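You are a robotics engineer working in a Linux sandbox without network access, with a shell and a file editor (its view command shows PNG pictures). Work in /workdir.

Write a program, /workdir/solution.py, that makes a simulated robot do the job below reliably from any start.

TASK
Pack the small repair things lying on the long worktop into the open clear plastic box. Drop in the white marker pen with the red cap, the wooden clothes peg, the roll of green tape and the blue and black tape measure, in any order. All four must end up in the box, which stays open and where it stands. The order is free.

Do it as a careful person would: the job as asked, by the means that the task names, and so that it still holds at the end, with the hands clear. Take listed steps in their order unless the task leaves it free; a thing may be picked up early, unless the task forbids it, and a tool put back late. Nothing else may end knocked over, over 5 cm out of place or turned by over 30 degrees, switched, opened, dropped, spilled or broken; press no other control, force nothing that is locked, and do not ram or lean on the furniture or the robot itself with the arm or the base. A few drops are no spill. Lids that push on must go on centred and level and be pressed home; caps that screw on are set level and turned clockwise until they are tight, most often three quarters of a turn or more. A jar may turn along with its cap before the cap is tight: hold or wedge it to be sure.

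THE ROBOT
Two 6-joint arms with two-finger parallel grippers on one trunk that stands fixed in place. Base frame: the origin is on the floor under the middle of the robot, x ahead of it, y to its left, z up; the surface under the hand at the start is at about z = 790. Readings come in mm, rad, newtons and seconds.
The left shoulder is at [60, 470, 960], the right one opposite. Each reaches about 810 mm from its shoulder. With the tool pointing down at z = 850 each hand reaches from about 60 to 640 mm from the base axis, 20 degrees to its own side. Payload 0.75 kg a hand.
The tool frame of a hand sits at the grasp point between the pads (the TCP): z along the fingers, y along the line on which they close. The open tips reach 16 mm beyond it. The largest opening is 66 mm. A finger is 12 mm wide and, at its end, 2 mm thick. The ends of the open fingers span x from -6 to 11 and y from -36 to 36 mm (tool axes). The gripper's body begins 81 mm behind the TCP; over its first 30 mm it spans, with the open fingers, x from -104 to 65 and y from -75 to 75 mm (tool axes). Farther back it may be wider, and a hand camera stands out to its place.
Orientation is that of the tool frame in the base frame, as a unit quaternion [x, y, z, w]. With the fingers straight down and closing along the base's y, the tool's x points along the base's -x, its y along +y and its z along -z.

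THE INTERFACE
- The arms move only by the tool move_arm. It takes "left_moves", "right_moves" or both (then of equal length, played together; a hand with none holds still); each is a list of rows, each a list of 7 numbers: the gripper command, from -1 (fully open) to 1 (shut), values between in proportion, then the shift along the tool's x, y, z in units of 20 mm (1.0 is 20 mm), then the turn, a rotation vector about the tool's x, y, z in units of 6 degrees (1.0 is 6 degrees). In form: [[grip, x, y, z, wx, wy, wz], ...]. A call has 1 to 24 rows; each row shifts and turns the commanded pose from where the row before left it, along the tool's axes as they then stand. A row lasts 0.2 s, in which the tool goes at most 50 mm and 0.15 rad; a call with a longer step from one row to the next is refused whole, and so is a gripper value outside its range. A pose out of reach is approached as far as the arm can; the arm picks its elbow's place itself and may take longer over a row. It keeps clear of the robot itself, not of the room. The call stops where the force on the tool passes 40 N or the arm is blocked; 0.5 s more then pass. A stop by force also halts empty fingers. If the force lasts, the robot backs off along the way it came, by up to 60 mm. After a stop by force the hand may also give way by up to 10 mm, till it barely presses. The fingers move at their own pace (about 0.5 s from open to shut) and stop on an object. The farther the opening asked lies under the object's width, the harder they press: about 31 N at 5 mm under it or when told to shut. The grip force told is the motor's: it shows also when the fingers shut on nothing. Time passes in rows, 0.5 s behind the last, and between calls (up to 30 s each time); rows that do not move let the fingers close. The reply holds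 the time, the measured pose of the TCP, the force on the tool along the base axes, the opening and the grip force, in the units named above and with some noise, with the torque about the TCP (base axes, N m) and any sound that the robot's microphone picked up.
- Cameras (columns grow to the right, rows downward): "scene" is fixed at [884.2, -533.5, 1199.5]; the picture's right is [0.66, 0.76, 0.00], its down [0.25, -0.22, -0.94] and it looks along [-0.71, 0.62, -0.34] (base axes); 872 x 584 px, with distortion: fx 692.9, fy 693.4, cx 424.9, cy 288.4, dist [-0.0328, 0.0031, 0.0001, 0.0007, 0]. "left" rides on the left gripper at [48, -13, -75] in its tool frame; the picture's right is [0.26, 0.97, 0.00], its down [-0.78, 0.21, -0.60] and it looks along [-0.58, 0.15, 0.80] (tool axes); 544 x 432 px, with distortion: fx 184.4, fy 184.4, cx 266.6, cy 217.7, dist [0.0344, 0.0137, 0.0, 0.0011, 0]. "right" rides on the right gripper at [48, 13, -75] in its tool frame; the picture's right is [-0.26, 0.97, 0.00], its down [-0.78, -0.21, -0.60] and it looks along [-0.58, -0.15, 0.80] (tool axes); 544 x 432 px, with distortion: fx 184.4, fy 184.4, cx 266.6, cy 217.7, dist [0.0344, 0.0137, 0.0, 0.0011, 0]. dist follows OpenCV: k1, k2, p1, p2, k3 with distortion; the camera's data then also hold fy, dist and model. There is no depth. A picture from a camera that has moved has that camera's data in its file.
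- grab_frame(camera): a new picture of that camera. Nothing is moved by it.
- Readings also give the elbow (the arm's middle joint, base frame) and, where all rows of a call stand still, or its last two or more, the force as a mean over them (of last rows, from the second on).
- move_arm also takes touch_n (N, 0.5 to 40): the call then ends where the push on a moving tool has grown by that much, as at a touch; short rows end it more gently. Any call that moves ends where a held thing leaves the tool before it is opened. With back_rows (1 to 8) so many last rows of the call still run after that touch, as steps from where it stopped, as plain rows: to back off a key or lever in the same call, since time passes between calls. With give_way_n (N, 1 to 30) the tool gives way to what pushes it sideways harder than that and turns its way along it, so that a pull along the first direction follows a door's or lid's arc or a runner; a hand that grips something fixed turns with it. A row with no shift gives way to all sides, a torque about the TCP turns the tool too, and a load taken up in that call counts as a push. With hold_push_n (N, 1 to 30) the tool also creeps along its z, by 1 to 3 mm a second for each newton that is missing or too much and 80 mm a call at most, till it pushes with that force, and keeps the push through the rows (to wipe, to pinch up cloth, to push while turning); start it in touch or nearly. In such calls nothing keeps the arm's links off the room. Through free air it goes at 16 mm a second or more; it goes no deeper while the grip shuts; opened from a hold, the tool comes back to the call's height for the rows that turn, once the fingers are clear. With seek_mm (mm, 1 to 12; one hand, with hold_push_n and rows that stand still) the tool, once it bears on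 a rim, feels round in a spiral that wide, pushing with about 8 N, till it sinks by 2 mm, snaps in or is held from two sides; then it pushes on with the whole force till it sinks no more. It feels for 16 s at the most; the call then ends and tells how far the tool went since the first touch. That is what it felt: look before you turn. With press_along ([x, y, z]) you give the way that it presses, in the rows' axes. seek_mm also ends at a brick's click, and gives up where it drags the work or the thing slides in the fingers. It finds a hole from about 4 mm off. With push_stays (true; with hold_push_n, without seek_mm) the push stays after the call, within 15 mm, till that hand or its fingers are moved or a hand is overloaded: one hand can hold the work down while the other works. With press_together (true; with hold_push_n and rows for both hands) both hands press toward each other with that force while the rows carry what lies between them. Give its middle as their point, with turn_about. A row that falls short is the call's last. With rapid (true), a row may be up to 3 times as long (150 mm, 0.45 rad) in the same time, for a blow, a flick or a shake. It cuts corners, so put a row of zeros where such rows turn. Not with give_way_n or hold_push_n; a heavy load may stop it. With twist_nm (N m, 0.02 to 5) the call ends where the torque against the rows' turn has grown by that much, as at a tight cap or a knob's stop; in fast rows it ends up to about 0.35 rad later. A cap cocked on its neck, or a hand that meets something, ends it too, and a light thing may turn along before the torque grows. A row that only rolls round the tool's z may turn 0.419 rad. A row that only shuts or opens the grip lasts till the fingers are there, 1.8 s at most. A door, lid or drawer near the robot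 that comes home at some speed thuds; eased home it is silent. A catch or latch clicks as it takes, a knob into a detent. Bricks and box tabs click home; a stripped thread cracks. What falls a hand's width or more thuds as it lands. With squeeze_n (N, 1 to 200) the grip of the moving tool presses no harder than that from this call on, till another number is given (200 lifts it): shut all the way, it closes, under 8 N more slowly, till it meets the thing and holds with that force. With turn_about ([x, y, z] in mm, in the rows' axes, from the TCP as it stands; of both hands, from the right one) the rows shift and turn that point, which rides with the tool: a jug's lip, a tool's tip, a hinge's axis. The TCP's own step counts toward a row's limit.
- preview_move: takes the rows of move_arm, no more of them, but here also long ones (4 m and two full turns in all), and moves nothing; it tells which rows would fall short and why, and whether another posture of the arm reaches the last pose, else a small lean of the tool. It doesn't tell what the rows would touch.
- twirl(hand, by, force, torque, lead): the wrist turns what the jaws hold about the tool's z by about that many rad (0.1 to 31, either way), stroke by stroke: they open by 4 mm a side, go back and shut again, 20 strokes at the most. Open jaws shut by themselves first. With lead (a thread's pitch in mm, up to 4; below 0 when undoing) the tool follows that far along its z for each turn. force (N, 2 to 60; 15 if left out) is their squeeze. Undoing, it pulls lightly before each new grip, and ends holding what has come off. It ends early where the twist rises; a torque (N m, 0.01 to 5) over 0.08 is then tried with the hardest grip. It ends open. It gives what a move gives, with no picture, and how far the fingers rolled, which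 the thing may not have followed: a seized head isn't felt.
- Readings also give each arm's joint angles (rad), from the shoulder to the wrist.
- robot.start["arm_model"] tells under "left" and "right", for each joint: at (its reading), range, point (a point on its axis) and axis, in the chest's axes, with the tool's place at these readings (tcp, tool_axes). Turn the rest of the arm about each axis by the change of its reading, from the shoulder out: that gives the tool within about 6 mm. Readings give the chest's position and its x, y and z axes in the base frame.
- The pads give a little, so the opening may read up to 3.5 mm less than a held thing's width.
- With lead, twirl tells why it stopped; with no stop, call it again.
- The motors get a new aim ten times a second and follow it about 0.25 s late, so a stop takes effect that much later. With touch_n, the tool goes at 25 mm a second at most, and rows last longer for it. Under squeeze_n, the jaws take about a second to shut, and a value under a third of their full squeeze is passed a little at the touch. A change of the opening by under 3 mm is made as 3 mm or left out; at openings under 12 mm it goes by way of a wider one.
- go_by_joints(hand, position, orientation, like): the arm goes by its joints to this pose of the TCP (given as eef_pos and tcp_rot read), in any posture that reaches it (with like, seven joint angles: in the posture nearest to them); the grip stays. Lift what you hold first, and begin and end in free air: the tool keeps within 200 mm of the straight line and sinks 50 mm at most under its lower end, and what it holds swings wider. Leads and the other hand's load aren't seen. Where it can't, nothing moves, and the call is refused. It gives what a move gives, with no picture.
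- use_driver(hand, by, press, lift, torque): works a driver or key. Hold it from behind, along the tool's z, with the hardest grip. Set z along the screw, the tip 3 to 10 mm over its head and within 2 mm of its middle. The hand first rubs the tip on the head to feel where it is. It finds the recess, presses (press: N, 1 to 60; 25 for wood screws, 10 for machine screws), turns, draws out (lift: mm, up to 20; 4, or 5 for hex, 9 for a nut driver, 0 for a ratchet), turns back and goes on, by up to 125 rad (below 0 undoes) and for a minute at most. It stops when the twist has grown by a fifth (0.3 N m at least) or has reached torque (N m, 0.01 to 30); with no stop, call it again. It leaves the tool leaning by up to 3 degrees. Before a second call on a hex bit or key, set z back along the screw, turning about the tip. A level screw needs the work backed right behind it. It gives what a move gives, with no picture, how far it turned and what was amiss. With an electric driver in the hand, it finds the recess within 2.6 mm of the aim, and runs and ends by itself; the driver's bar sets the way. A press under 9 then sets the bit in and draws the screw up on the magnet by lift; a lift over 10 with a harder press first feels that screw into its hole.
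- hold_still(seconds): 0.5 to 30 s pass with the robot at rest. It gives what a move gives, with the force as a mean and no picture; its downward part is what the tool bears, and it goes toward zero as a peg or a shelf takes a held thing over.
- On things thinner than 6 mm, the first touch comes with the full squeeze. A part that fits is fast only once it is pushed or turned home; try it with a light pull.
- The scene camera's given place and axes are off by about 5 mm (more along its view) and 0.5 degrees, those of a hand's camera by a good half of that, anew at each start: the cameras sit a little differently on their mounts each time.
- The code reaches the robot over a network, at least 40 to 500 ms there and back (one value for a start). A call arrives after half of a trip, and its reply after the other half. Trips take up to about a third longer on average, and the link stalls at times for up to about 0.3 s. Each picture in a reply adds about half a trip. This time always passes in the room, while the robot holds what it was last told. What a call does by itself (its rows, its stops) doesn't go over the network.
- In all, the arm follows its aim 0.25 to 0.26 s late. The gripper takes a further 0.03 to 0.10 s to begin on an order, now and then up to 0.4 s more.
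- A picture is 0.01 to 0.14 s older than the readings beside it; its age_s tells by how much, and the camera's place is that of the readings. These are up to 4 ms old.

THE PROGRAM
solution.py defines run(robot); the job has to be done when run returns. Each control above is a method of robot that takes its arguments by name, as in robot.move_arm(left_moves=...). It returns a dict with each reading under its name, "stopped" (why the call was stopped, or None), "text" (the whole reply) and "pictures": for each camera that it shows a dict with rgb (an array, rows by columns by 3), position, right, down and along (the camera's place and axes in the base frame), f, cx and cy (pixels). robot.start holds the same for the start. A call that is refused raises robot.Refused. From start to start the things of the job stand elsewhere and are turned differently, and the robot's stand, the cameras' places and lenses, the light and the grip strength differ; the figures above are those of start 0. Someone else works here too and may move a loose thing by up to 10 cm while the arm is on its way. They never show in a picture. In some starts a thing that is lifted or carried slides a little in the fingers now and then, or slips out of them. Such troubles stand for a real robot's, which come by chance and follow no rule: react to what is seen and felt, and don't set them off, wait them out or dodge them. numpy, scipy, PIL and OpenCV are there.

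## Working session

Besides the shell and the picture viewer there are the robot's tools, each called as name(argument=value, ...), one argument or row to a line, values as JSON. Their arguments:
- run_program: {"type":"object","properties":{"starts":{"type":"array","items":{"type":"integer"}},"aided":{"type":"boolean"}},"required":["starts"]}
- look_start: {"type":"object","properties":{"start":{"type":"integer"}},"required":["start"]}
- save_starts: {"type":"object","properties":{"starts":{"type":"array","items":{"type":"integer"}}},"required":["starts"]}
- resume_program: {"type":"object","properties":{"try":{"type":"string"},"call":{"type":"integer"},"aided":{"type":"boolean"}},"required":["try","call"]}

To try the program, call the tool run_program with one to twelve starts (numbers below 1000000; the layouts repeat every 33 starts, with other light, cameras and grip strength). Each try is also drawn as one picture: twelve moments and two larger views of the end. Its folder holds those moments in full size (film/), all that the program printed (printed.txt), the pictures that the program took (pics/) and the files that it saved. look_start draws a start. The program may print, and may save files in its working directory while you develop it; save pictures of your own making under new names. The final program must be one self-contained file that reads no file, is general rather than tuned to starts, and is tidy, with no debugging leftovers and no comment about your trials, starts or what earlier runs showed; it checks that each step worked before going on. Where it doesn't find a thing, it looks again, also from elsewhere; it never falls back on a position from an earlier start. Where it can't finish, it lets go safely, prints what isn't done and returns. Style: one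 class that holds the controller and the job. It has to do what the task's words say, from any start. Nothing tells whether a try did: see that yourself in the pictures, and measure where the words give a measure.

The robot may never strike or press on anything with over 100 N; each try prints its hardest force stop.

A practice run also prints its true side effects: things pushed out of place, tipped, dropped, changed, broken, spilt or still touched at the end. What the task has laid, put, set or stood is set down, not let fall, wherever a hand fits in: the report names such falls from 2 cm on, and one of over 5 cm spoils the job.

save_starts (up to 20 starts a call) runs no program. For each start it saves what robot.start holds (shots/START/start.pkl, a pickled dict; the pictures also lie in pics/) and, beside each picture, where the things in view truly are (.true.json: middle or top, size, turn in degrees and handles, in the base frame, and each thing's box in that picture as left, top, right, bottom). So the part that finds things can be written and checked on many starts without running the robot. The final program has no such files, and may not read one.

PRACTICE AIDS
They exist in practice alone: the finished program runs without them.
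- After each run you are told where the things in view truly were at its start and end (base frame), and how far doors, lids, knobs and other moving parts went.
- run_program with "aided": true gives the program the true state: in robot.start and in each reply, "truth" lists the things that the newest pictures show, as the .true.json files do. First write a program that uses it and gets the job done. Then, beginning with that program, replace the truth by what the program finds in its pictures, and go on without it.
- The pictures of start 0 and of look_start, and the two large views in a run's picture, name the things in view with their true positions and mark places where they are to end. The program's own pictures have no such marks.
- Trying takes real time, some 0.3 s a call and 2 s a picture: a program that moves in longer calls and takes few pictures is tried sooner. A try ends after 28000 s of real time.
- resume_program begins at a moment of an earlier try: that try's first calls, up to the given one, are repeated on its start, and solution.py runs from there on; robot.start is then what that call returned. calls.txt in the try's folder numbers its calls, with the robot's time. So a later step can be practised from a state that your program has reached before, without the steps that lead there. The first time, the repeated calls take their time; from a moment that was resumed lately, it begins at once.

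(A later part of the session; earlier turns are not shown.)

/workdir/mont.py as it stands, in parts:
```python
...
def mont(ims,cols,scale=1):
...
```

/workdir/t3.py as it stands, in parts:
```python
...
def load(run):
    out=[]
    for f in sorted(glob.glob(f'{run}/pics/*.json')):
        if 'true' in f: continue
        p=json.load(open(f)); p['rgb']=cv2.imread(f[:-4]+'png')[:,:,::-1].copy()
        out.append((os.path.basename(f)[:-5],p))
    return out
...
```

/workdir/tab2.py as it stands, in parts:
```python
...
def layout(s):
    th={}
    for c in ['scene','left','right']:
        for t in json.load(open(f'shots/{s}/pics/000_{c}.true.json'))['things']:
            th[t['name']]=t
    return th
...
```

View /workdir/v/a.png

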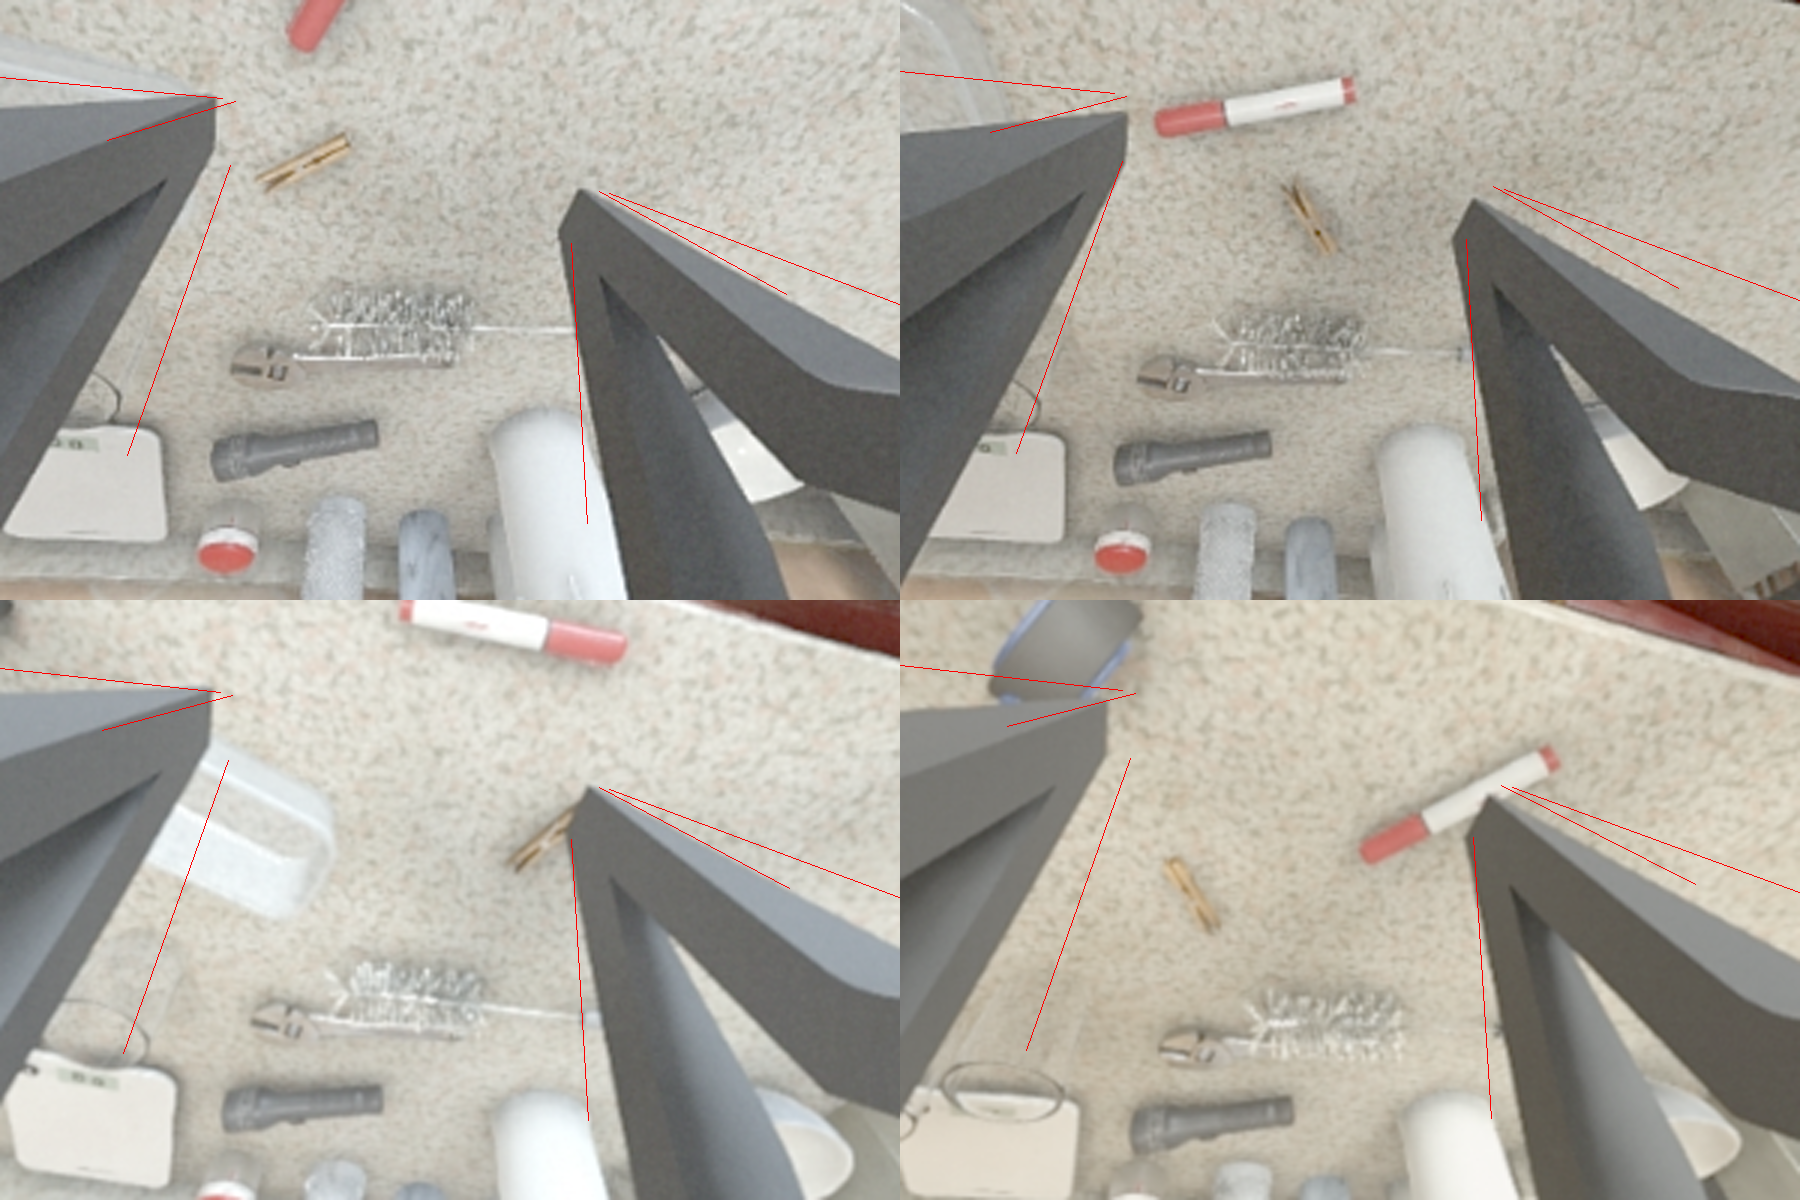

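```bash
cd /workdir; ls; ls runs; cat dev.py; cat vis.py
```

```text
__pycache__
ana1.py
dev.py
m2.py
m3.py
mont.py
pics
runs
shots
solution.py
start0
t1.py
t2.py
t3.py
t4.py
t5.py
t6.py
t7.py
tab.py
tab2.py
v
vis.py
003_start0
004_start0
005_start0
005_start11
005_start3
006_start2
007_start2
import numpy as np, pickle
from scipy.spatial.transform import Rotation as Ro
DOWN=np.diag([-1.,1,-1])
PLAY=np.array([0.003,0.014,0.010,0.002,0.006,0.007])
def pose(yaw=0,tilt=0,tdir=0):
    a=np.radians(tdir)
    return Ro.from_rotvec(np.radians(tilt)*np.array([np.sin(a),-np.cos(a),0])).as_matrix()@Ro.from_euler('z',yaw,degrees=True).as_matrix()@DOWN
def Rz(a):
    c,s=np.cos(a),np.sin(a);o=np.zeros_like(c);return np.stack([c,-s,o,s,c,o,o,o,o+1],-1).reshape(np.shape(a)+(3,3))
def Ry(a):
    c,s=np.cos(a),np.sin(a);o=np.zeros_like(c);return np.stack([c,o,s,o,o+1,o,-s,o,c],-1).reshape(np.shape(a)+(3,3))
class Arm:
    def __init__(s,h,start):
        m=start['arm_model'][h];pt=np.array(m['point']);s.h=h
        k=1 if h=='right' else -1
        s.sign=np.array([k,1,1,k,1,k])
        s.sh=pt[1]+[0,0,960]
        s.l1,s.l2,s.l3=305.9,300,200; s.crook=0.1974
        print(h,np.linalg.norm(pt[3]-pt[1]),np.linalg.norm(pt[5]-pt[3]),np.linalg.norm(m['tcp']-pt[5]))
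        s.u=s.read(start); s.way=np.zeros(6)
    def read(s,r):
        return s.ik(np.array(r[s.h+'_eef_pos']),Ro.from_quat(r[s.h+'_tcp_rot']).as_matrix())
    def fk(s,a):
        R=Rz(a[0])@Ry(a[1]+a[2])@Rz(a[3])@Ry(a[4])@Rz(a[5])
        t=np.array([a[1]+s.crook,a[1]+a[2]]);l=np.array([s.l1,s.l2])
        return s.sh+Rz(a[0])@[l@np.sin(t),0,l@np.cos(t)]+s.l3*R[:,2],R
    def ik(s,p,R):
        w=p-s.l3*R[...,2]-s.sh; d=np.linalg.norm(w,axis=-1)
        a0=np.arctan2(w[...,1],w[...,0])
        bend=np.arccos(np.clip((d*d-s.l1**2-s.l2**2)/(2*s.l1*s.l2),-1,1))
        up=np.arccos(w[...,2]/d)-np.arctan2(s.l2*np.sin(bend),s.l1+s.l2*np.cos(bend))
        M=np.swapaxes(Rz(a0)@Ry(up+bend),-1,-2)@R
        return np.stack([a0,up-s.crook,bend+s.crook,np.arctan2(M[...,1,2],M[...,0,2]),np.arccos(np.clip(M[...,2,2],-1,1)),np.arctan2(M[...,2,1],-M[...,2,0])],-1)
class Dev:
    def __init__(s,robot):
        s.r=robot; s.last=robot.start; s.log=[]; s.grip={'left':-1,'right':-1}
        s.arm={h:Arm(h,robot.start) for h in s.grip}
        s.start={k:v for k,v in robot.start.items()}
    def go(s,h,p,R,grip=None,step=30,**kw):
        A=s.arm[h]
        if grip is not None: s.grip[h]=grip
        p=np.array(p,float); q=A.read(s.last); goal=A.ik(p,R); p0,R0=A.fk(q)
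        n=int(max(1,np.ceil(np.linalg.norm(p-p0)/step),np.ceil(np.abs(goal-q)[3:].sum()/0.11)))
        mid=A.u-q-PLAY*A.way; prev=q; rows=[]; pc,Rc=A.fk(A.u)
        for t in np.arange(1,n+1)/n:
            a=A.ik(p0+(p-p0)*t,A.fk(q+(goal-q)*t)[1])
            A.way=np.where(np.abs(a-prev)>0.001,np.sign(a-prev),A.way); prev=a
            A.u=a+mid+PLAY*A.way
            pn,Rn=A.fk(A.u); w=Ro.from_matrix(Rc.T@Rn).as_rotvec()
            k=int(np.ceil(max(np.linalg.norm(pn-pc)/48,np.linalg.norm(w)/0.145,1e-6)))
            for i in range(k):
                rows.append([float(v) for v in [s.grip[h],*((Rc@Ro.from_rotvec(w*i/k).as_matrix()).T@(pn-pc)/k/20),*(np.degrees(w)/k/6)]])
            pc,Rc=pn,Rn
        for i in range(0,len(rows),24):
            s.last=s.r.move_arm(**{h+'_moves':rows[i:i+24]},**kw)
            if s.last['stopped']: print('STOP',s.last['stopped'])
            for k in s.last:
                if 'reach' in k: print(k,s.last[k]); raise SystemExit
        q=A.read(s.last)
        print(h[0],np.round(p),np.round(s.last[h+'_eef_pos']-p,1),np.round((q-goal)*1000).astype(int),'lag',np.round((A.u-q)*1000).astype(int),A.way.astype(int))
    def snap(s,cam,tag=''):
        r=s.r.grab_frame(camera=cam)
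        s.log.append(dict(cam=cam,tag=tag,pic=r['pictures'][cam],read={k:v for k,v in s.last.items() if k!='pictures'},truth=r.get('truth')))
    def save(s):
        pickle.dump(dict(start=s.start,log=s.log),open('log.pkl','wb'))
import cv2, numpy as np
from scipy.optimize import least_squares
from scipy.spatial.transform import Rotation
TABLE=790.
X0,X1,Y0,Y1=170,780,-520,560
def rot(w): return cv2.Rodrigues(np.asarray(w,float))[0]
def rotvec(R): return Rotation.from_matrix(R).as_rotvec()
class View:
    def __init__(s,pic,name):
        s.name=name; s.rgb=np.ascontiguousarray(pic['rgb'])
        s.K=np.array([[pic['f'],0,pic['cx']],[0,pic.get('fy',pic['f']),pic['cy']],[0,0,1.]])
        s.dist=np.array(pic.get('dist',np.zeros(5)),float)
        u,_,vt=np.linalg.svd(np.array([pic['right'],pic['down'],pic['along']],float).T)
        s.R=u@vt; s.p=np.array(pic['position'],float)
        s.R0,s.p0=s.R.copy(),s.p.copy()
        s.gray=cv2.cvtColor(s.rgb,cv2.COLOR_RGB2GRAY).astype(np.float32)
        h,w=s.gray.shape
        s.free=np.ones((h,w),np.uint8)
        g=cv2.GaussianBlur(s.gray,(0,0),1.5)
        if name!='scene':
            s.free[200:]=0
        s.free[cv2.dilate((g<0.45*np.percentile(g[:200] if name!='scene' else g[h//2:],70)).astype(np.uint8),np.ones((5,5)))>0]=0
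    def project(s,P,R=None,p=None):
        c=(np.asarray(P)-(s.p if p is None else p))@(s.R if R is None else R)
        z=np.maximum(c[...,2],1.); x=np.clip(c[...,0]/z,-2.5,2.5); y=np.clip(c[...,1]/z,-2.5,2.5)
        k1,k2,p1,p2,k3=s.dist; r=x*x+y*y; g=1+r*(k1+r*(k2+r*k3))
        return np.stack([s.K[0,0]*(x*g+2*p1*x*y+p2*(r+2*x*x))+s.K[0,2],s.K[1,1]*(y*g+2*p2*x*y+p1*(r+2*y*y))+s.K[1,2]],-1)
    def ortho(s,img,z=TABLE):
        if not hasattr(View,'G'): 
            View.G=np.stack(np.meshgrid(np.arange(Y0,Y1),np.arange(X0,X1))[::-1]+(np.zeros((X1-X0,Y1-Y0)),),-1).astype(np.float32)
        uv=s.project(View.G+np.float32([0,0,z])).astype(np.float32)
        return [cv2.remap(i,uv,None,cv2.INTER_LINEAR) for i in img]
    def texture(s):
        g,m=s.ortho([np.log(s.gray+10),s.free.astype(np.float32)])
        d=np.linalg.norm(View.G+np.float32([0,0,TABLE])-s.p,axis=-1)
        res=d*d/(s.p[2]-TABLE)/s.K[0,0]*np.abs((View.G+np.float32([0,0,TABLE])-s.p)@s.R[:,2]/d)**1.5
        m=((m>0.99)&(res<(4 if s.name!='scene' else 9))).astype(np.float32)
        b=lambda a,t: cv2.GaussianBlur(a*m,(0,0),t)/(cv2.GaussianBlur(m,(0,0),t)+1e-4)
        t=(b(g,1.0)-b(g,5))
        t=np.clip(t/np.sqrt(b(t*t,8)+1e-5),-2.5,2.5)*m
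        return t,m,res
def match(a,ma,b,mb,reach,size=32,step=20,least=0.4):
    out=[];h=size//2
    ok=cv2.blur(ma,(size,size))>0.9
    ok&=cv2.blur(mb,(size,size))>0.5
    e=h+reach
    for i in range(e,a.shape[0]-e,step):
        for j in range(e,a.shape[1]-e,step):
            if not ok[i,j]: continue
            c=cv2.matchTemplate(b[i-e:i+e,j-e:j+e],a[i-h:i+h,j-h:j+h],cv2.TM_CCOEFF_NORMED)
            c[np.abs(c)>0.9999]=0
            _,v,_,(x,y)=cv2.minMaxLoc(c)
            if v<least or min(x,y)==0 or max(x,y)==2*reach: continue
            sub=lambda l,r: 0.5*(l-r)/(l-2*v+r-1e-9)
            out.append([i-.5+X0,j-.5+Y0,i-.5+X0+y-reach+sub(c[y-1,x],c[y+1,x]),j-.5+Y0+x-reach+sub(c[y,x-1],c[y,x+1]),v])
    return np.array(out).reshape(-1,5)
def hit(R,p,d,z=TABLE):
    w=d@R.T; return p+w*((z-p[2])/w[...,2:])
def to_cam(v,xy): return (np.c_[xy,np.full(len(xy),TABLE)]-v.p)@v.R
def adjust(V,links,sp=5,sr=4,its=6,fixed=()):
    n=len(V)
    for it in range(its):
        H=np.zeros((6*n,6*n));g=np.zeros(6*n);allr=[]
        for a,b,da,Rb,pb,xy,sig in links:
            def f(x):
                P=hit(rot(x[3:6])@V[a].R,V[a].p+x[:3],da)
                return (hit(Rb,pb,(P-V[b].p-x[6:9])@(rot(x[9:])@V[b].R))[:,:2]-xy)/sig[:,None]
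            r=f(np.zeros(12)); eps=np.tile([1e-2]*3+[1e-5]*3,2)
            J=np.stack([(f(e)-r)/e.sum() for e in np.diag(eps)],-1)
            w=1/(1+(r*r).sum(1)/(4*(1 if it>1 else 25))); allr.append(np.linalg.norm(r,axis=1))
            idx=np.r_[6*a:6*a+6,6*b:6*b+6]
            H[np.ix_(idx,idx)]+=np.einsum('nki,nkj,n->ij',J,J,w); g[idx]+=np.einsum('nki,nk,n->i',J,r,w)
        for k,v in enumerate(V):
            s=np.r_[[6]*3,[0.009]*3] if v.name=='scene' else np.r_[[sp]*3,[np.radians(sr)]*3]
            r=np.r_[v.p-v.p0,rotvec(v.R@v.R0.T)]
            H[6*k:6*k+6,6*k:6*k+6]+=np.diag(1/s**2); g[6*k:6*k+6]+=r/s**2
        x=-np.linalg.solve(H,g).reshape(-1,6)
        for v,d in zip(V,x): v.p=v.p+d[:3]; v.R=rot(d[3:])@v.R
    return np.median(np.concatenate(allr))
def link(V,T,a,b,reach):
    m=match(T[a][0],T[a][1],T[b][0],T[b][1],reach)
    if len(m)<10: return None
    H,inl=cv2.findHomography(m[:,:2],m[:,2:4],cv2.RANSAC,2.5); m=m[inl.ravel()>0]
    if len(m)<10: return None
    i=lambda t,q: t[2][(q[:,0]-X0).astype(int),(q[:,1]-Y0).astype(int)]
    sig=0.1*np.hypot(i(T[a],m[:,:2]),i(T[b],m[:,2:4]))
    return (a,b,to_cam(V[a],m[:,:2]),V[b].R.copy(),V[b].p.copy(),m[:,2:4],sig)
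def solve(V):
    T=[v.texture() for v in V]
    adjust(V,[l for k in range(1,len(V)) if (l:=link(V,T,k,0,60))])
    T=[v.texture() for v in V]
    links=[l for k in range(1,len(V)) for j in range(k) if (l:=link(V,T,k,j,5))]
    print('links',len(links),sum(len(l[2]) for l in links),'med',adjust(V,links))
```

```bash
cd /workdir; cat solution.py; cat mont.py tab2.py t3.py; ls shots/0 shots/0/pics; cat shots/0/pics/*left*.true.json | head -80
```

```text
import sys; sys.path.insert(0,'/workdir')
from dev import *
def run(robot):
    d=Dev(robot)
    d.go('right',[300,-330,1050],pose(),1)
    d.go('left',[300,330,1050],pose(),1)
    d.snap('scene')
    for h,s in (('left',1),):
        for x,y,z,yaw,t in [(330,300,1000,0,0),(420,300,980,0,15),(430,160,980,-15,20),(340,150,980,0,0),(320,10,980,-20,10),(420,30,980,-25,25),
                            (490,70,910,0,15),(470,30,910,-60,20),(460,30,910,-100,25),(460,120,900,60,0),(440,70,900,-150,0),(440,120,900,100,0),
                            (290,0,900,0,10),(280,-40,900,-60,10),(250,-50,900,-120,0),(280,0,900,60,0),(350,200,880,0,0),(540,140,900,0,15)]:
            d.go(h,[x,s*y,z],pose(s*yaw,t,s*yaw),1)
            d.go(h,[x,s*y,z],pose(s*yaw,t,s*yaw),1)
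            d.snap(h)
    d.go('left',[350,200,1000],pose(),1)
    for yaw,g in ((0,-1),(90,-1),(90,1),(-90,1)):
        d.go('left',[300,380,1010],pose(yaw),g)
        d.snap('scene','hand'); d.snap('left','hand')
    d.go('left',[300,330,1050],pose(),1)
    for x,y,z,yaw,t in [(330,-220,880,0,0),(330,-200,880,70,0),(290,-40,900,60,0),(380,-30,930,50,25),(440,60,910,55,35)]:
        d.go('right',[x,y,z],pose(yaw,t,yaw),1)
        d.snap('right')
    d.go('right',[300,-330,1050],pose(),1)
    for r in (560,580,590,595,600,595,590,580):
        for k in range(3): d.go('right',[60+(r+70)*0.707,-470+(r+70)*0.707,930+0.1*k-(r-560)*0.2],pose(45,20.5,45),1)
    d.save()
import cv2,numpy as np,pickle,sys
def mont(ims,cols,scale=1):
    ims=[cv2.resize(i,None,fx=scale,fy=scale,interpolation=cv2.INTER_AREA if scale<1 else cv2.INTER_CUBIC) for i in ims]
    h=max(i.shape[0] for i in ims);w=max(i.shape[1] for i in ims)
    rows=(len(ims)+cols-1)//cols
    M=np.zeros((rows*h,cols*w,3),np.uint8)
    for k,i in enumerate(ims):
        if i.ndim==2: i=cv2.cvtColor(i,cv2.COLOR_GRAY2BGR)
        M[k//cols*h:k//cols*h+i.shape[0],k%cols*w:k%cols*w+i.shape[1]]=i
    return M
if __name__=='__main__':
    import os; os.makedirs('v',exist_ok=True)
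    for g in range(4):
        ims=[]
        for s in range(g*9,g*9+9):
            d=pickle.load(open(f'shots/{s}/start.pkl','rb'))
            im=d['pictures']['scene']['rgb'][:,:,::-1].copy()
            cv2.putText(im,str(s),(10,40),0,1.3,(0,0,255),3)
            ims.append(im)
        cv2.imwrite(f'v/scene{g}.png',mont(ims,3,0.72))
import json,numpy as np
L=np.array([60,470]);R=np.array([60,-470])
def layout(s):
    th={}
    for c in ['scene','left','right']:
        for t in json.load(open(f'shots/{s}/pics/000_{c}.true.json'))['things']:
            th[t['name']]=t
    return th
if __name__=='__main__':
  for s in range(33):
    th=layout(s)
    o=f'{s:2d} '
    for n in ['food box','marker pen','clothes peg','insulating tape','tape measure']:
        c=np.array(th[n]['centre'][:2])
        o+=f"{n[:6]} L{np.linalg.norm(c-L):4.0f} R{np.linalg.norm(c-R):4.0f} "
        if n=='food box':
            a=[(np.degrees(np.arctan2(*(c-S)[::-1]))-th[n]['yaw']+90)%180-90 for S in (L,R)]
            o+='(%3.0f %3.0f)'%tuple(a)
        o+='| '
    print(o)
from vis import *; from mont import *; import glob,json,os
def load(run):
    out=[]
    for f in sorted(glob.glob(f'{run}/pics/*.json')):
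        if 'true' in f: continue
        p=json.load(open(f)); p['rgb']=cv2.imread(f[:-4]+'png')[:,:,::-1].copy()
        out.append((os.path.basename(f)[:-5],p))
    return out
if __name__=='__main__':
    P=load('runs/007_start2')[3:]
    V=[View(p,n.split('_')[1]) for n,p in P]
    S=[V[0]]+[v for v in V if v.name!='scene']
    solve(S)
    for v in V[1:]:
        if v.name=='scene': v.R,v.p=V[0].R,V[0].p
    pickle.dump(V,open('v/geo.pkl','wb'))
    for k,v in enumerate(V): print(k,v.name,np.round(v.p-v.p0,1),end='; ')
shots/0:
pics
start.pkl

shots/0/pics:
000_left.json
000_left.png
000_left.true.json
000_right.json
000_right.png
000_right.true.json
000_scene.json
000_scene.png
000_scene.true.json
{"time_s": 0.0, "things": [{"name": "marker pen", "centre": [385.0, 296.0, 799.0], "size": [135.0, 20.0, 18.0], "yaw": 156.0, "tilt": 0, "foot_top_z": [790.0, 808.0], "box": [284, 154, 340, 208]}, {"name": "food box", "centre": [499.0, 17.0, 820.0], "size": [162.0, 90.0, 61.0], "yaw": 5.0, "tilt": 0, "foot_top_z": [790.0, 851.0], "box": [124, 162, 186, 245]}, {"name": "clothes peg", "centre": [473.0, 126.0, 795.0], "size": [72.0, 12.0, 10.0], "yaw": 45.0, "tilt": 0, "foot_top_z": [790.0, 800.0], "box": [207, 184, 232, 214]}, {"name": "insulating tape", "centre": [409.0, -220.0, 799.0], "size": [62.0, 62.0, 19.0], "yaw": 147.0, "tilt": 0, "foot_top_z": [790.0, 809.0], "box": [-42, 75, 24, 132]}, {"name": "tape measure", "centre": [362.0, -58.0, 823.0], "size": [72.0, 32.0, 67.0], "yaw": 29.0, "tilt": 1, "foot_top_z": [790.0, 857.0], "box": [59, 78, 138, 142]}, {"name": "teaspoon", "centre": [575.0, -280.0, 797.0], "size": [140.0, 29.0, 14.0], "yaw": -85.0, "tilt": 0, "foot_top_z": [790.0, 804.0], "handles": [[573.0, -261.0, 797.0]]}, {"name": "mug", "centre": [670.0, -220.0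, 837.0], "size": [116.0, 78.0, 95.0], "yaw": -130.0, "tilt": 0, "foot_top_z": [790.0, 885.0], "handles": [[636.0, -261.0, 845.0]], "box": [6, 248, 84, 288]}, {"name": "tumbler", "centre": [650.0, 20.0, 836.0], "size": [80.0, 78.0, 92.0], "yaw": -90.0, "tilt": 0, "foot_top_z": [790.0, 882.0], "box": [148, 240, 184, 289]}, {"name": "tumbler", "centre": [700.0, -80.0, 836.0], "size": [80.0, 78.0, 92.0], "yaw": -90.0, "tilt": 0, "foot_top_z": [790.0, 882.0]}, {"name": "bottle brush", "centre": [595.0, 350.0, 822.0], "size": [328.0, 58.0, 65.0], "yaw": -86.0, "tilt": 0, "foot_top_z": [790.0, 855.0], "handles": [[590.0, 462.0, 803.0]], "box": [230, 247, 333, 273]}]}
```

View /workdir/start0/pics/000_scene.png

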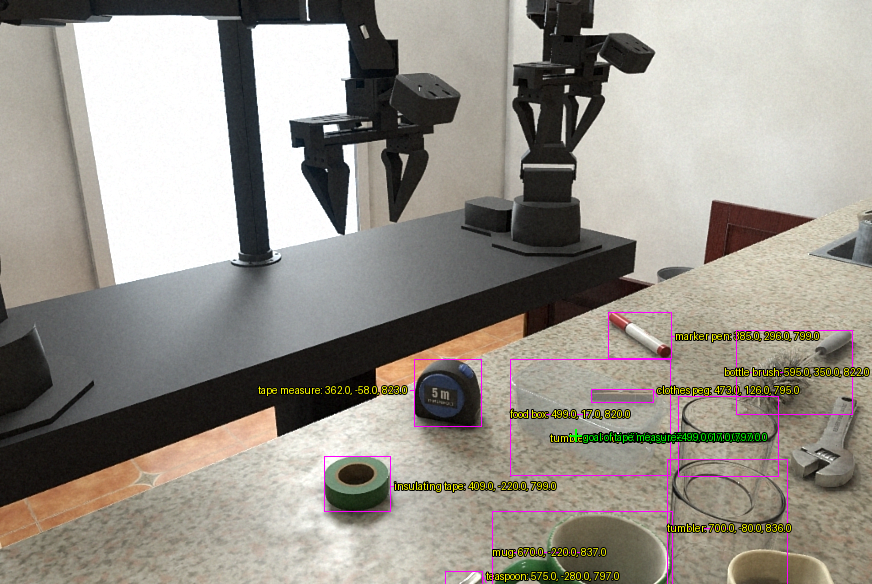

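View /workdir/start0/pics/000_left.png

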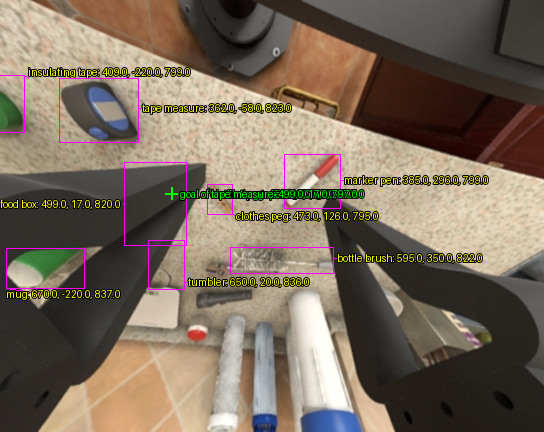

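```bash
cd /workdir; python tab2.py; python - <<'E'
from tab2 import *
for s in range(33):
    th=layout(s)
    print(s,' | '.join('%s %4.0f %4.0f %4.0f'%(n[:4],*th[n]['centre'][:2],th[n]['yaw']) for n in ['food box','marker pen','clothes peg','insulating tape','tape measure']))
E
```

```text
 0 food b L 631 R 656 (-51  43)| marker L 369 R 832 | clothe L 537 R 725 | insula L 773 R 429 | tape m L 608 R 511 | 
 1 food b L 588 R 676 ( 43 -42)| marker L 397 R 720 | clothe L 467 R 867 | insula L 666 R 431 | tape m L 448 R 608 | 
 2 food b L 557 R 670 ( 41 -40)| marker L 373 R 728 | clothe L 583 R 750 | insula L 730 R 354 | tape m L 534 R 481 | 
 3 food b L 616 R 663 (-59  35)| marker L 365 R 791 | clothe L 498 R 839 | insula L 675 R 454 | tape m L 486 R 597 | 
 4 food b L 663 R 618 (-21  73)| marker L 381 R 708 | clothe L 515 R 756 | insula L 830 R 374 | tape m L 526 R 554 | 
 5 food b L 574 R 683 ( 48 -35)| marker L 372 R 754 | clothe L 498 R 804 | insula L 789 R 442 | tape m L 576 R 541 | 
 6 food b L 689 R 596 (-23  71)| marker L 413 R 673 | clothe L 415 R 812 | insula L 821 R 501 | tape m L 548 R 538 | 
 7 food b L 639 R 661 (-61  31)| marker L 447 R 712 | clothe L 526 R 818 | insula L 786 R 458 | tape m L 506 R 590 | 
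 8 food b L 708 R 557 (-36  59)| marker L 507 R 709 | clothe L 512 R 833 | insula L 842 R 394 | tape m L 448 R 635 | 
 9 food b L 629 R 604 (-67  33)| marker L 455 R 732 | clothe L 487 R 825 | insula L 826 R 436 | tape m L 559 R 510 | 
10 food b L 633 R 572 ( 19 -58)| marker L 408 R 688 | clothe L 645 R 732 | insula L 785 R 429 | tape m L 480 R 682 | 
11 food b L 662 R 643 (-81  11)| marker L 466 R 786 | clothe L 559 R 750 | insula L 779 R 511 | tape m L 574 R 538 | 
12 food b L 618 R 539 ( 37 -35)| marker L 463 R 663 | clothe L 563 R 684 | insula L 856 R 253 | tape m L 590 R 473 | 
13 food b L 648 R 566 ( 60 -19)| marker L 437 R 735 | clothe L 496 R 844 | insula L 741 R 428 | tape m L 631 R 444 | 
14 food b L 649 R 682 (-35  55)| marker L 335 R 886 | clothe L 460 R 943 | insula L 736 R 547 | tape m L 486 R 691 | 
15 food b L 562 R 685 ( 62 -20)| marker L 340 R 748 | clothe L 409 R 868 | insula L 844 R 481 | tape m L 637 R 485 | 
16 food b L 705 R 641 (-62  26)| marker L 498 R 767 | clothe L 665 R 810 | insula L 861 R 459 | tape m L 538 R 564 | 
17 food b L 669 R 578 ( 57 -26)| marker L 350 R 826 | clothe L 445 R 744 | insula L 764 R 330 | tape m L 478 R 579 | 
18 food b L 632 R 612 ( 46 -36)| marker L 424 R 742 | clothe L 539 R 780 | insula L 677 R 352 | tape m L 393 R 668 | 
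19 food b L 744 R 607 (-15  73)| marker L 430 R 833 | clothe L 612 R 775 | insula L 880 R 418 | tape m L 551 R 609 | 
20 food b L 622 R 522 ( 29 -40)| marker L 319 R 781 | clothe L 565 R 737 | insula L 791 R 414 | tape m L 465 R 563 | 
21 food b L 665 R 706 ( 56 -38)| marker L 460 R 891 | clothe L 589 R 827 | insula L 784 R 400 | tape m L 591 R 539 | 
22 food b L 596 R 655 ( 32 -51)| marker L 394 R 655 | clothe L 396 R 746 | insula L 695 R 444 | tape m L 561 R 514 | 
23 food b L 614 R 716 (-42  47)| marker L 381 R 789 | clothe L 494 R 860 | insula L 721 R 481 | tape m L 602 R 521 | 
24 food b L 636 R 572 ( 33 -44)| marker L 368 R 734 | clothe L 426 R 871 | insula L 767 R 390 | tape m L 442 R 604 | 
25 food b L 573 R 674 (-15  83)| marker L 331 R 807 | clothe L 380 R 898 | insula L 684 R 423 | tape m L 525 R 546 | 
26 food b L 672 R 661 ( 50 -41)| marker L 369 R 797 | clothe L 525 R 745 | insula L 848 R 470 | tape m L 581 R 618 | 
27 food b L 697 R 582 ( 46 -40)| marker L 404 R 727 | clothe L 465 R 792 | insula L 899 R 444 | tape m L 453 R 598 | 
28 food b L 683 R 524 (-50  52)| marker L 461 R 850 | clothe L 519 R 754 | insula L 845 R 518 | tape m L 483 R 621 | 
29 food b L 649 R 569 ( 53 -26)| marker L 323 R 749 | clothe L 464 R 631 | insula L 742 R 367 | tape m L 652 R 416 | 
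30 food b L 644 R 623 ( 32 -52)| marker L 379 R 739 | clothe L 488 R 704 | insula L 818 R 367 | tape m L 580 R 560 | 
31 food b L 714 R 652 (-26  61)| marker L 456 R 685 | clothe L 485 R 844 | insula L 882 R 471 | tape m L 661 R 450 | 
32 food b L 610 R 634 ( 63 -19)| marker L 348 R 797 | clothe L 566 R 800 | insula L 766 R 455 | tape m L 423 R 649 | 
0 food  499   17    5 | mark  385  296  156 | clot  473  126   45 | insu  409 -220  147 | tape  362  -58   29
1 food  481   59   93 | mark  344  192 -118 | clot  488  284 -116 | insu  334 -137  169 | tape  297   90   -6
2 food  451   74   94 | mark  326  208 -164 | clot  525  118  -86 | insu  308 -217   -7 | tape  251  -29 -146
3 food  493   32   14 | mark  360  262   -5 | clot  503  242  -56 | insu  364 -133  161 | tape  327   64  157
4 food  495  -31  -28 | mark  318  189 -123 | clot  473  163  -19 | insu  389 -292  139 | tape  326   16 -134
5 food  475   73   88 | mark  344  229  -24 | clot  486  212  129 | insu  429 -227  -11 | tape  361  -21 -167
6 food  496  -63  152 | mark  321  150   19 | clot  417  259  -24 | insu  497 -225  174 | tape  332   -6  -77
7 food  509   15 -164 | mark  385  163  151 | clot  517  209   68 | insu  442 -217 -140 | tape  340   49  113
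8 food  478 -102  162 | mark  437  131  -30 | clot  512  230  -67 | insu  413 -294 -162 | tape  324  108  -60
9 food  459  -16 -164 | mark  406  175  -65 | clot  487  236   42 | insu  443 -262 -134 | tape  314  -28  -99
10 food  436  -39  107 | mark  329  163  -73 | clot  561   64   27 | insu  416 -230 -152 | tape  394  125  -80
11 food  513  -13 -146 | mark  449  213 -175 | clot  506  133   32 | insu  483 -184  122 | tape  357  -21   75
12 food  396  -49   86 | mark  363  120   56 | clot  466   80  142 | insu  286 -356  -77 | tape  306  -66 -106
13 food  443  -53 -114 | mark  392  186 -127 | clot  504  248   76 | insu  388 -195 -174 | tape  315 -107  -24
14 food  531   23  171 | mark  376  358    9 | clot  507  360 -126 | insu  488 -129 -137 | tape  406  128  140
15 food  466   82 -106 | mark  307  236   94 | clot  437  312  154 | insu  491 -256  -37 | tape  362  -91 -136
16 food  541  -46 -165 | mark  465  181   37 | clot  622  114 -120 | insu  479 -282  -26 | tape  348   15   58
17 food  468  -60 -109 | mark  365  298  -17 | clot  405  189   69 | insu  308 -253  -35 | tape  301   57  123
18 food  467  -13   84 | mark  385  197   86 | clot  507  169  -92 | insu  256 -178  -42 | tape  295  155   41
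19 food  540  -98  -35 | mark  441  271  -41 | clot  562  120 -145 | insu  450 -319   45 | tape  399   36  -31
20 food  384  -61   92 | mark  309  270  -44 | clot  503  119   87 | insu  405 -242 -113 | tape  267   54  -25
21 food  558   30   83 | mark  491  310  -90 | clot  572  179   -7 | insu  389 -242  107 | tape  373  -31  -46
22 food  472   39  -78 | mark  284  146 -165 | clot  361  213 -176 | insu  370 -152 -136 | tape  321  -27  121
23 food  528   72 -178 | mark  374  254  145 | clot  509  263  -43 | insu  422 -154  -21 | tape  366  -48   85
24 food  438  -41  -87 | mark  325  215  130 | clot  454  307 -175 | insu  369 -232    2 | tape  285   90  -84
25 food  467   67  -30 | mark  337  288 -107 | clot  421  352   94 | insu  341 -154  139 | tape  317   12   -1
26 food  533   -8   85 | mark  367  266 -161 | clot  475  149  174 | insu  483 -265  -75 | tape  432   24  105
27 food  490  -78  -98 | mark  355  194  120 | clot  451  219  -17 | insu  480 -325 -128 | tape  292   81   82
28 food  433 -102  173 | mark  476  271 -139 | clot  475  159   68 | insu  523 -237  -49 | tape  347   81  -63
29 food  446  -52 -107 | mark  290  243   -1 | clot  336   97   47 | insu  329 -221 -130 | tape  306 -134  -15
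30 food  485  -14  -81 | mark  339  214   80 | clot  417  137  -24 | insu  376 -284  151 | tape  383  -12   84
31 food  554  -45  160 | mark  373  139  -50 | clot  494  254  -71 | insu  498 -296  121 | tape  349 -125   76
32 food  467   16 -111 | mark  347  273   61 | clot  540  170  -23 | insu  428 -202  -75 | tape  311  129 -105
```

```bash
cd /workdir; cat > f1.py <<'E'
import pickle,cv2,numpy as np
from mont import mont
ims=[]
for s in (0,1,2):
    d=pickle.load(open(f'shots/{s}/start.pkl','rb'))
    for h in ('left','right'):
        im=d['pictures'][h]['rgb'][:,:,::-1]
        g=(255*(im/255.)**0.55).astype(np.uint8)
        ims.append(g[130:290,130:410])
cv2.imwrite('v/f1.png',mont(ims,2,2.8))
print({k:v for k,v in d['pictures']['left'].items() if k!='rgb'})
E
python f1.py
```

```text
{'position': array([ 274.2,  135.9, 1110.2]), 'right': array([-0.2561,  0.9666,  0.013 ]), 'down': array([0.781, 0.199, 0.592]), 'along': array([ 0.5696,  0.1617, -0.8059]), 'f': 184.4, 'cx': 266.6, 'cy': 217.7, 'fy': 184.4, 'dist': array([0.0344, 0.0137, 0.    , 0.0011, 0.    ]), 'model': 'radial', 'age_s': 0.076}
```

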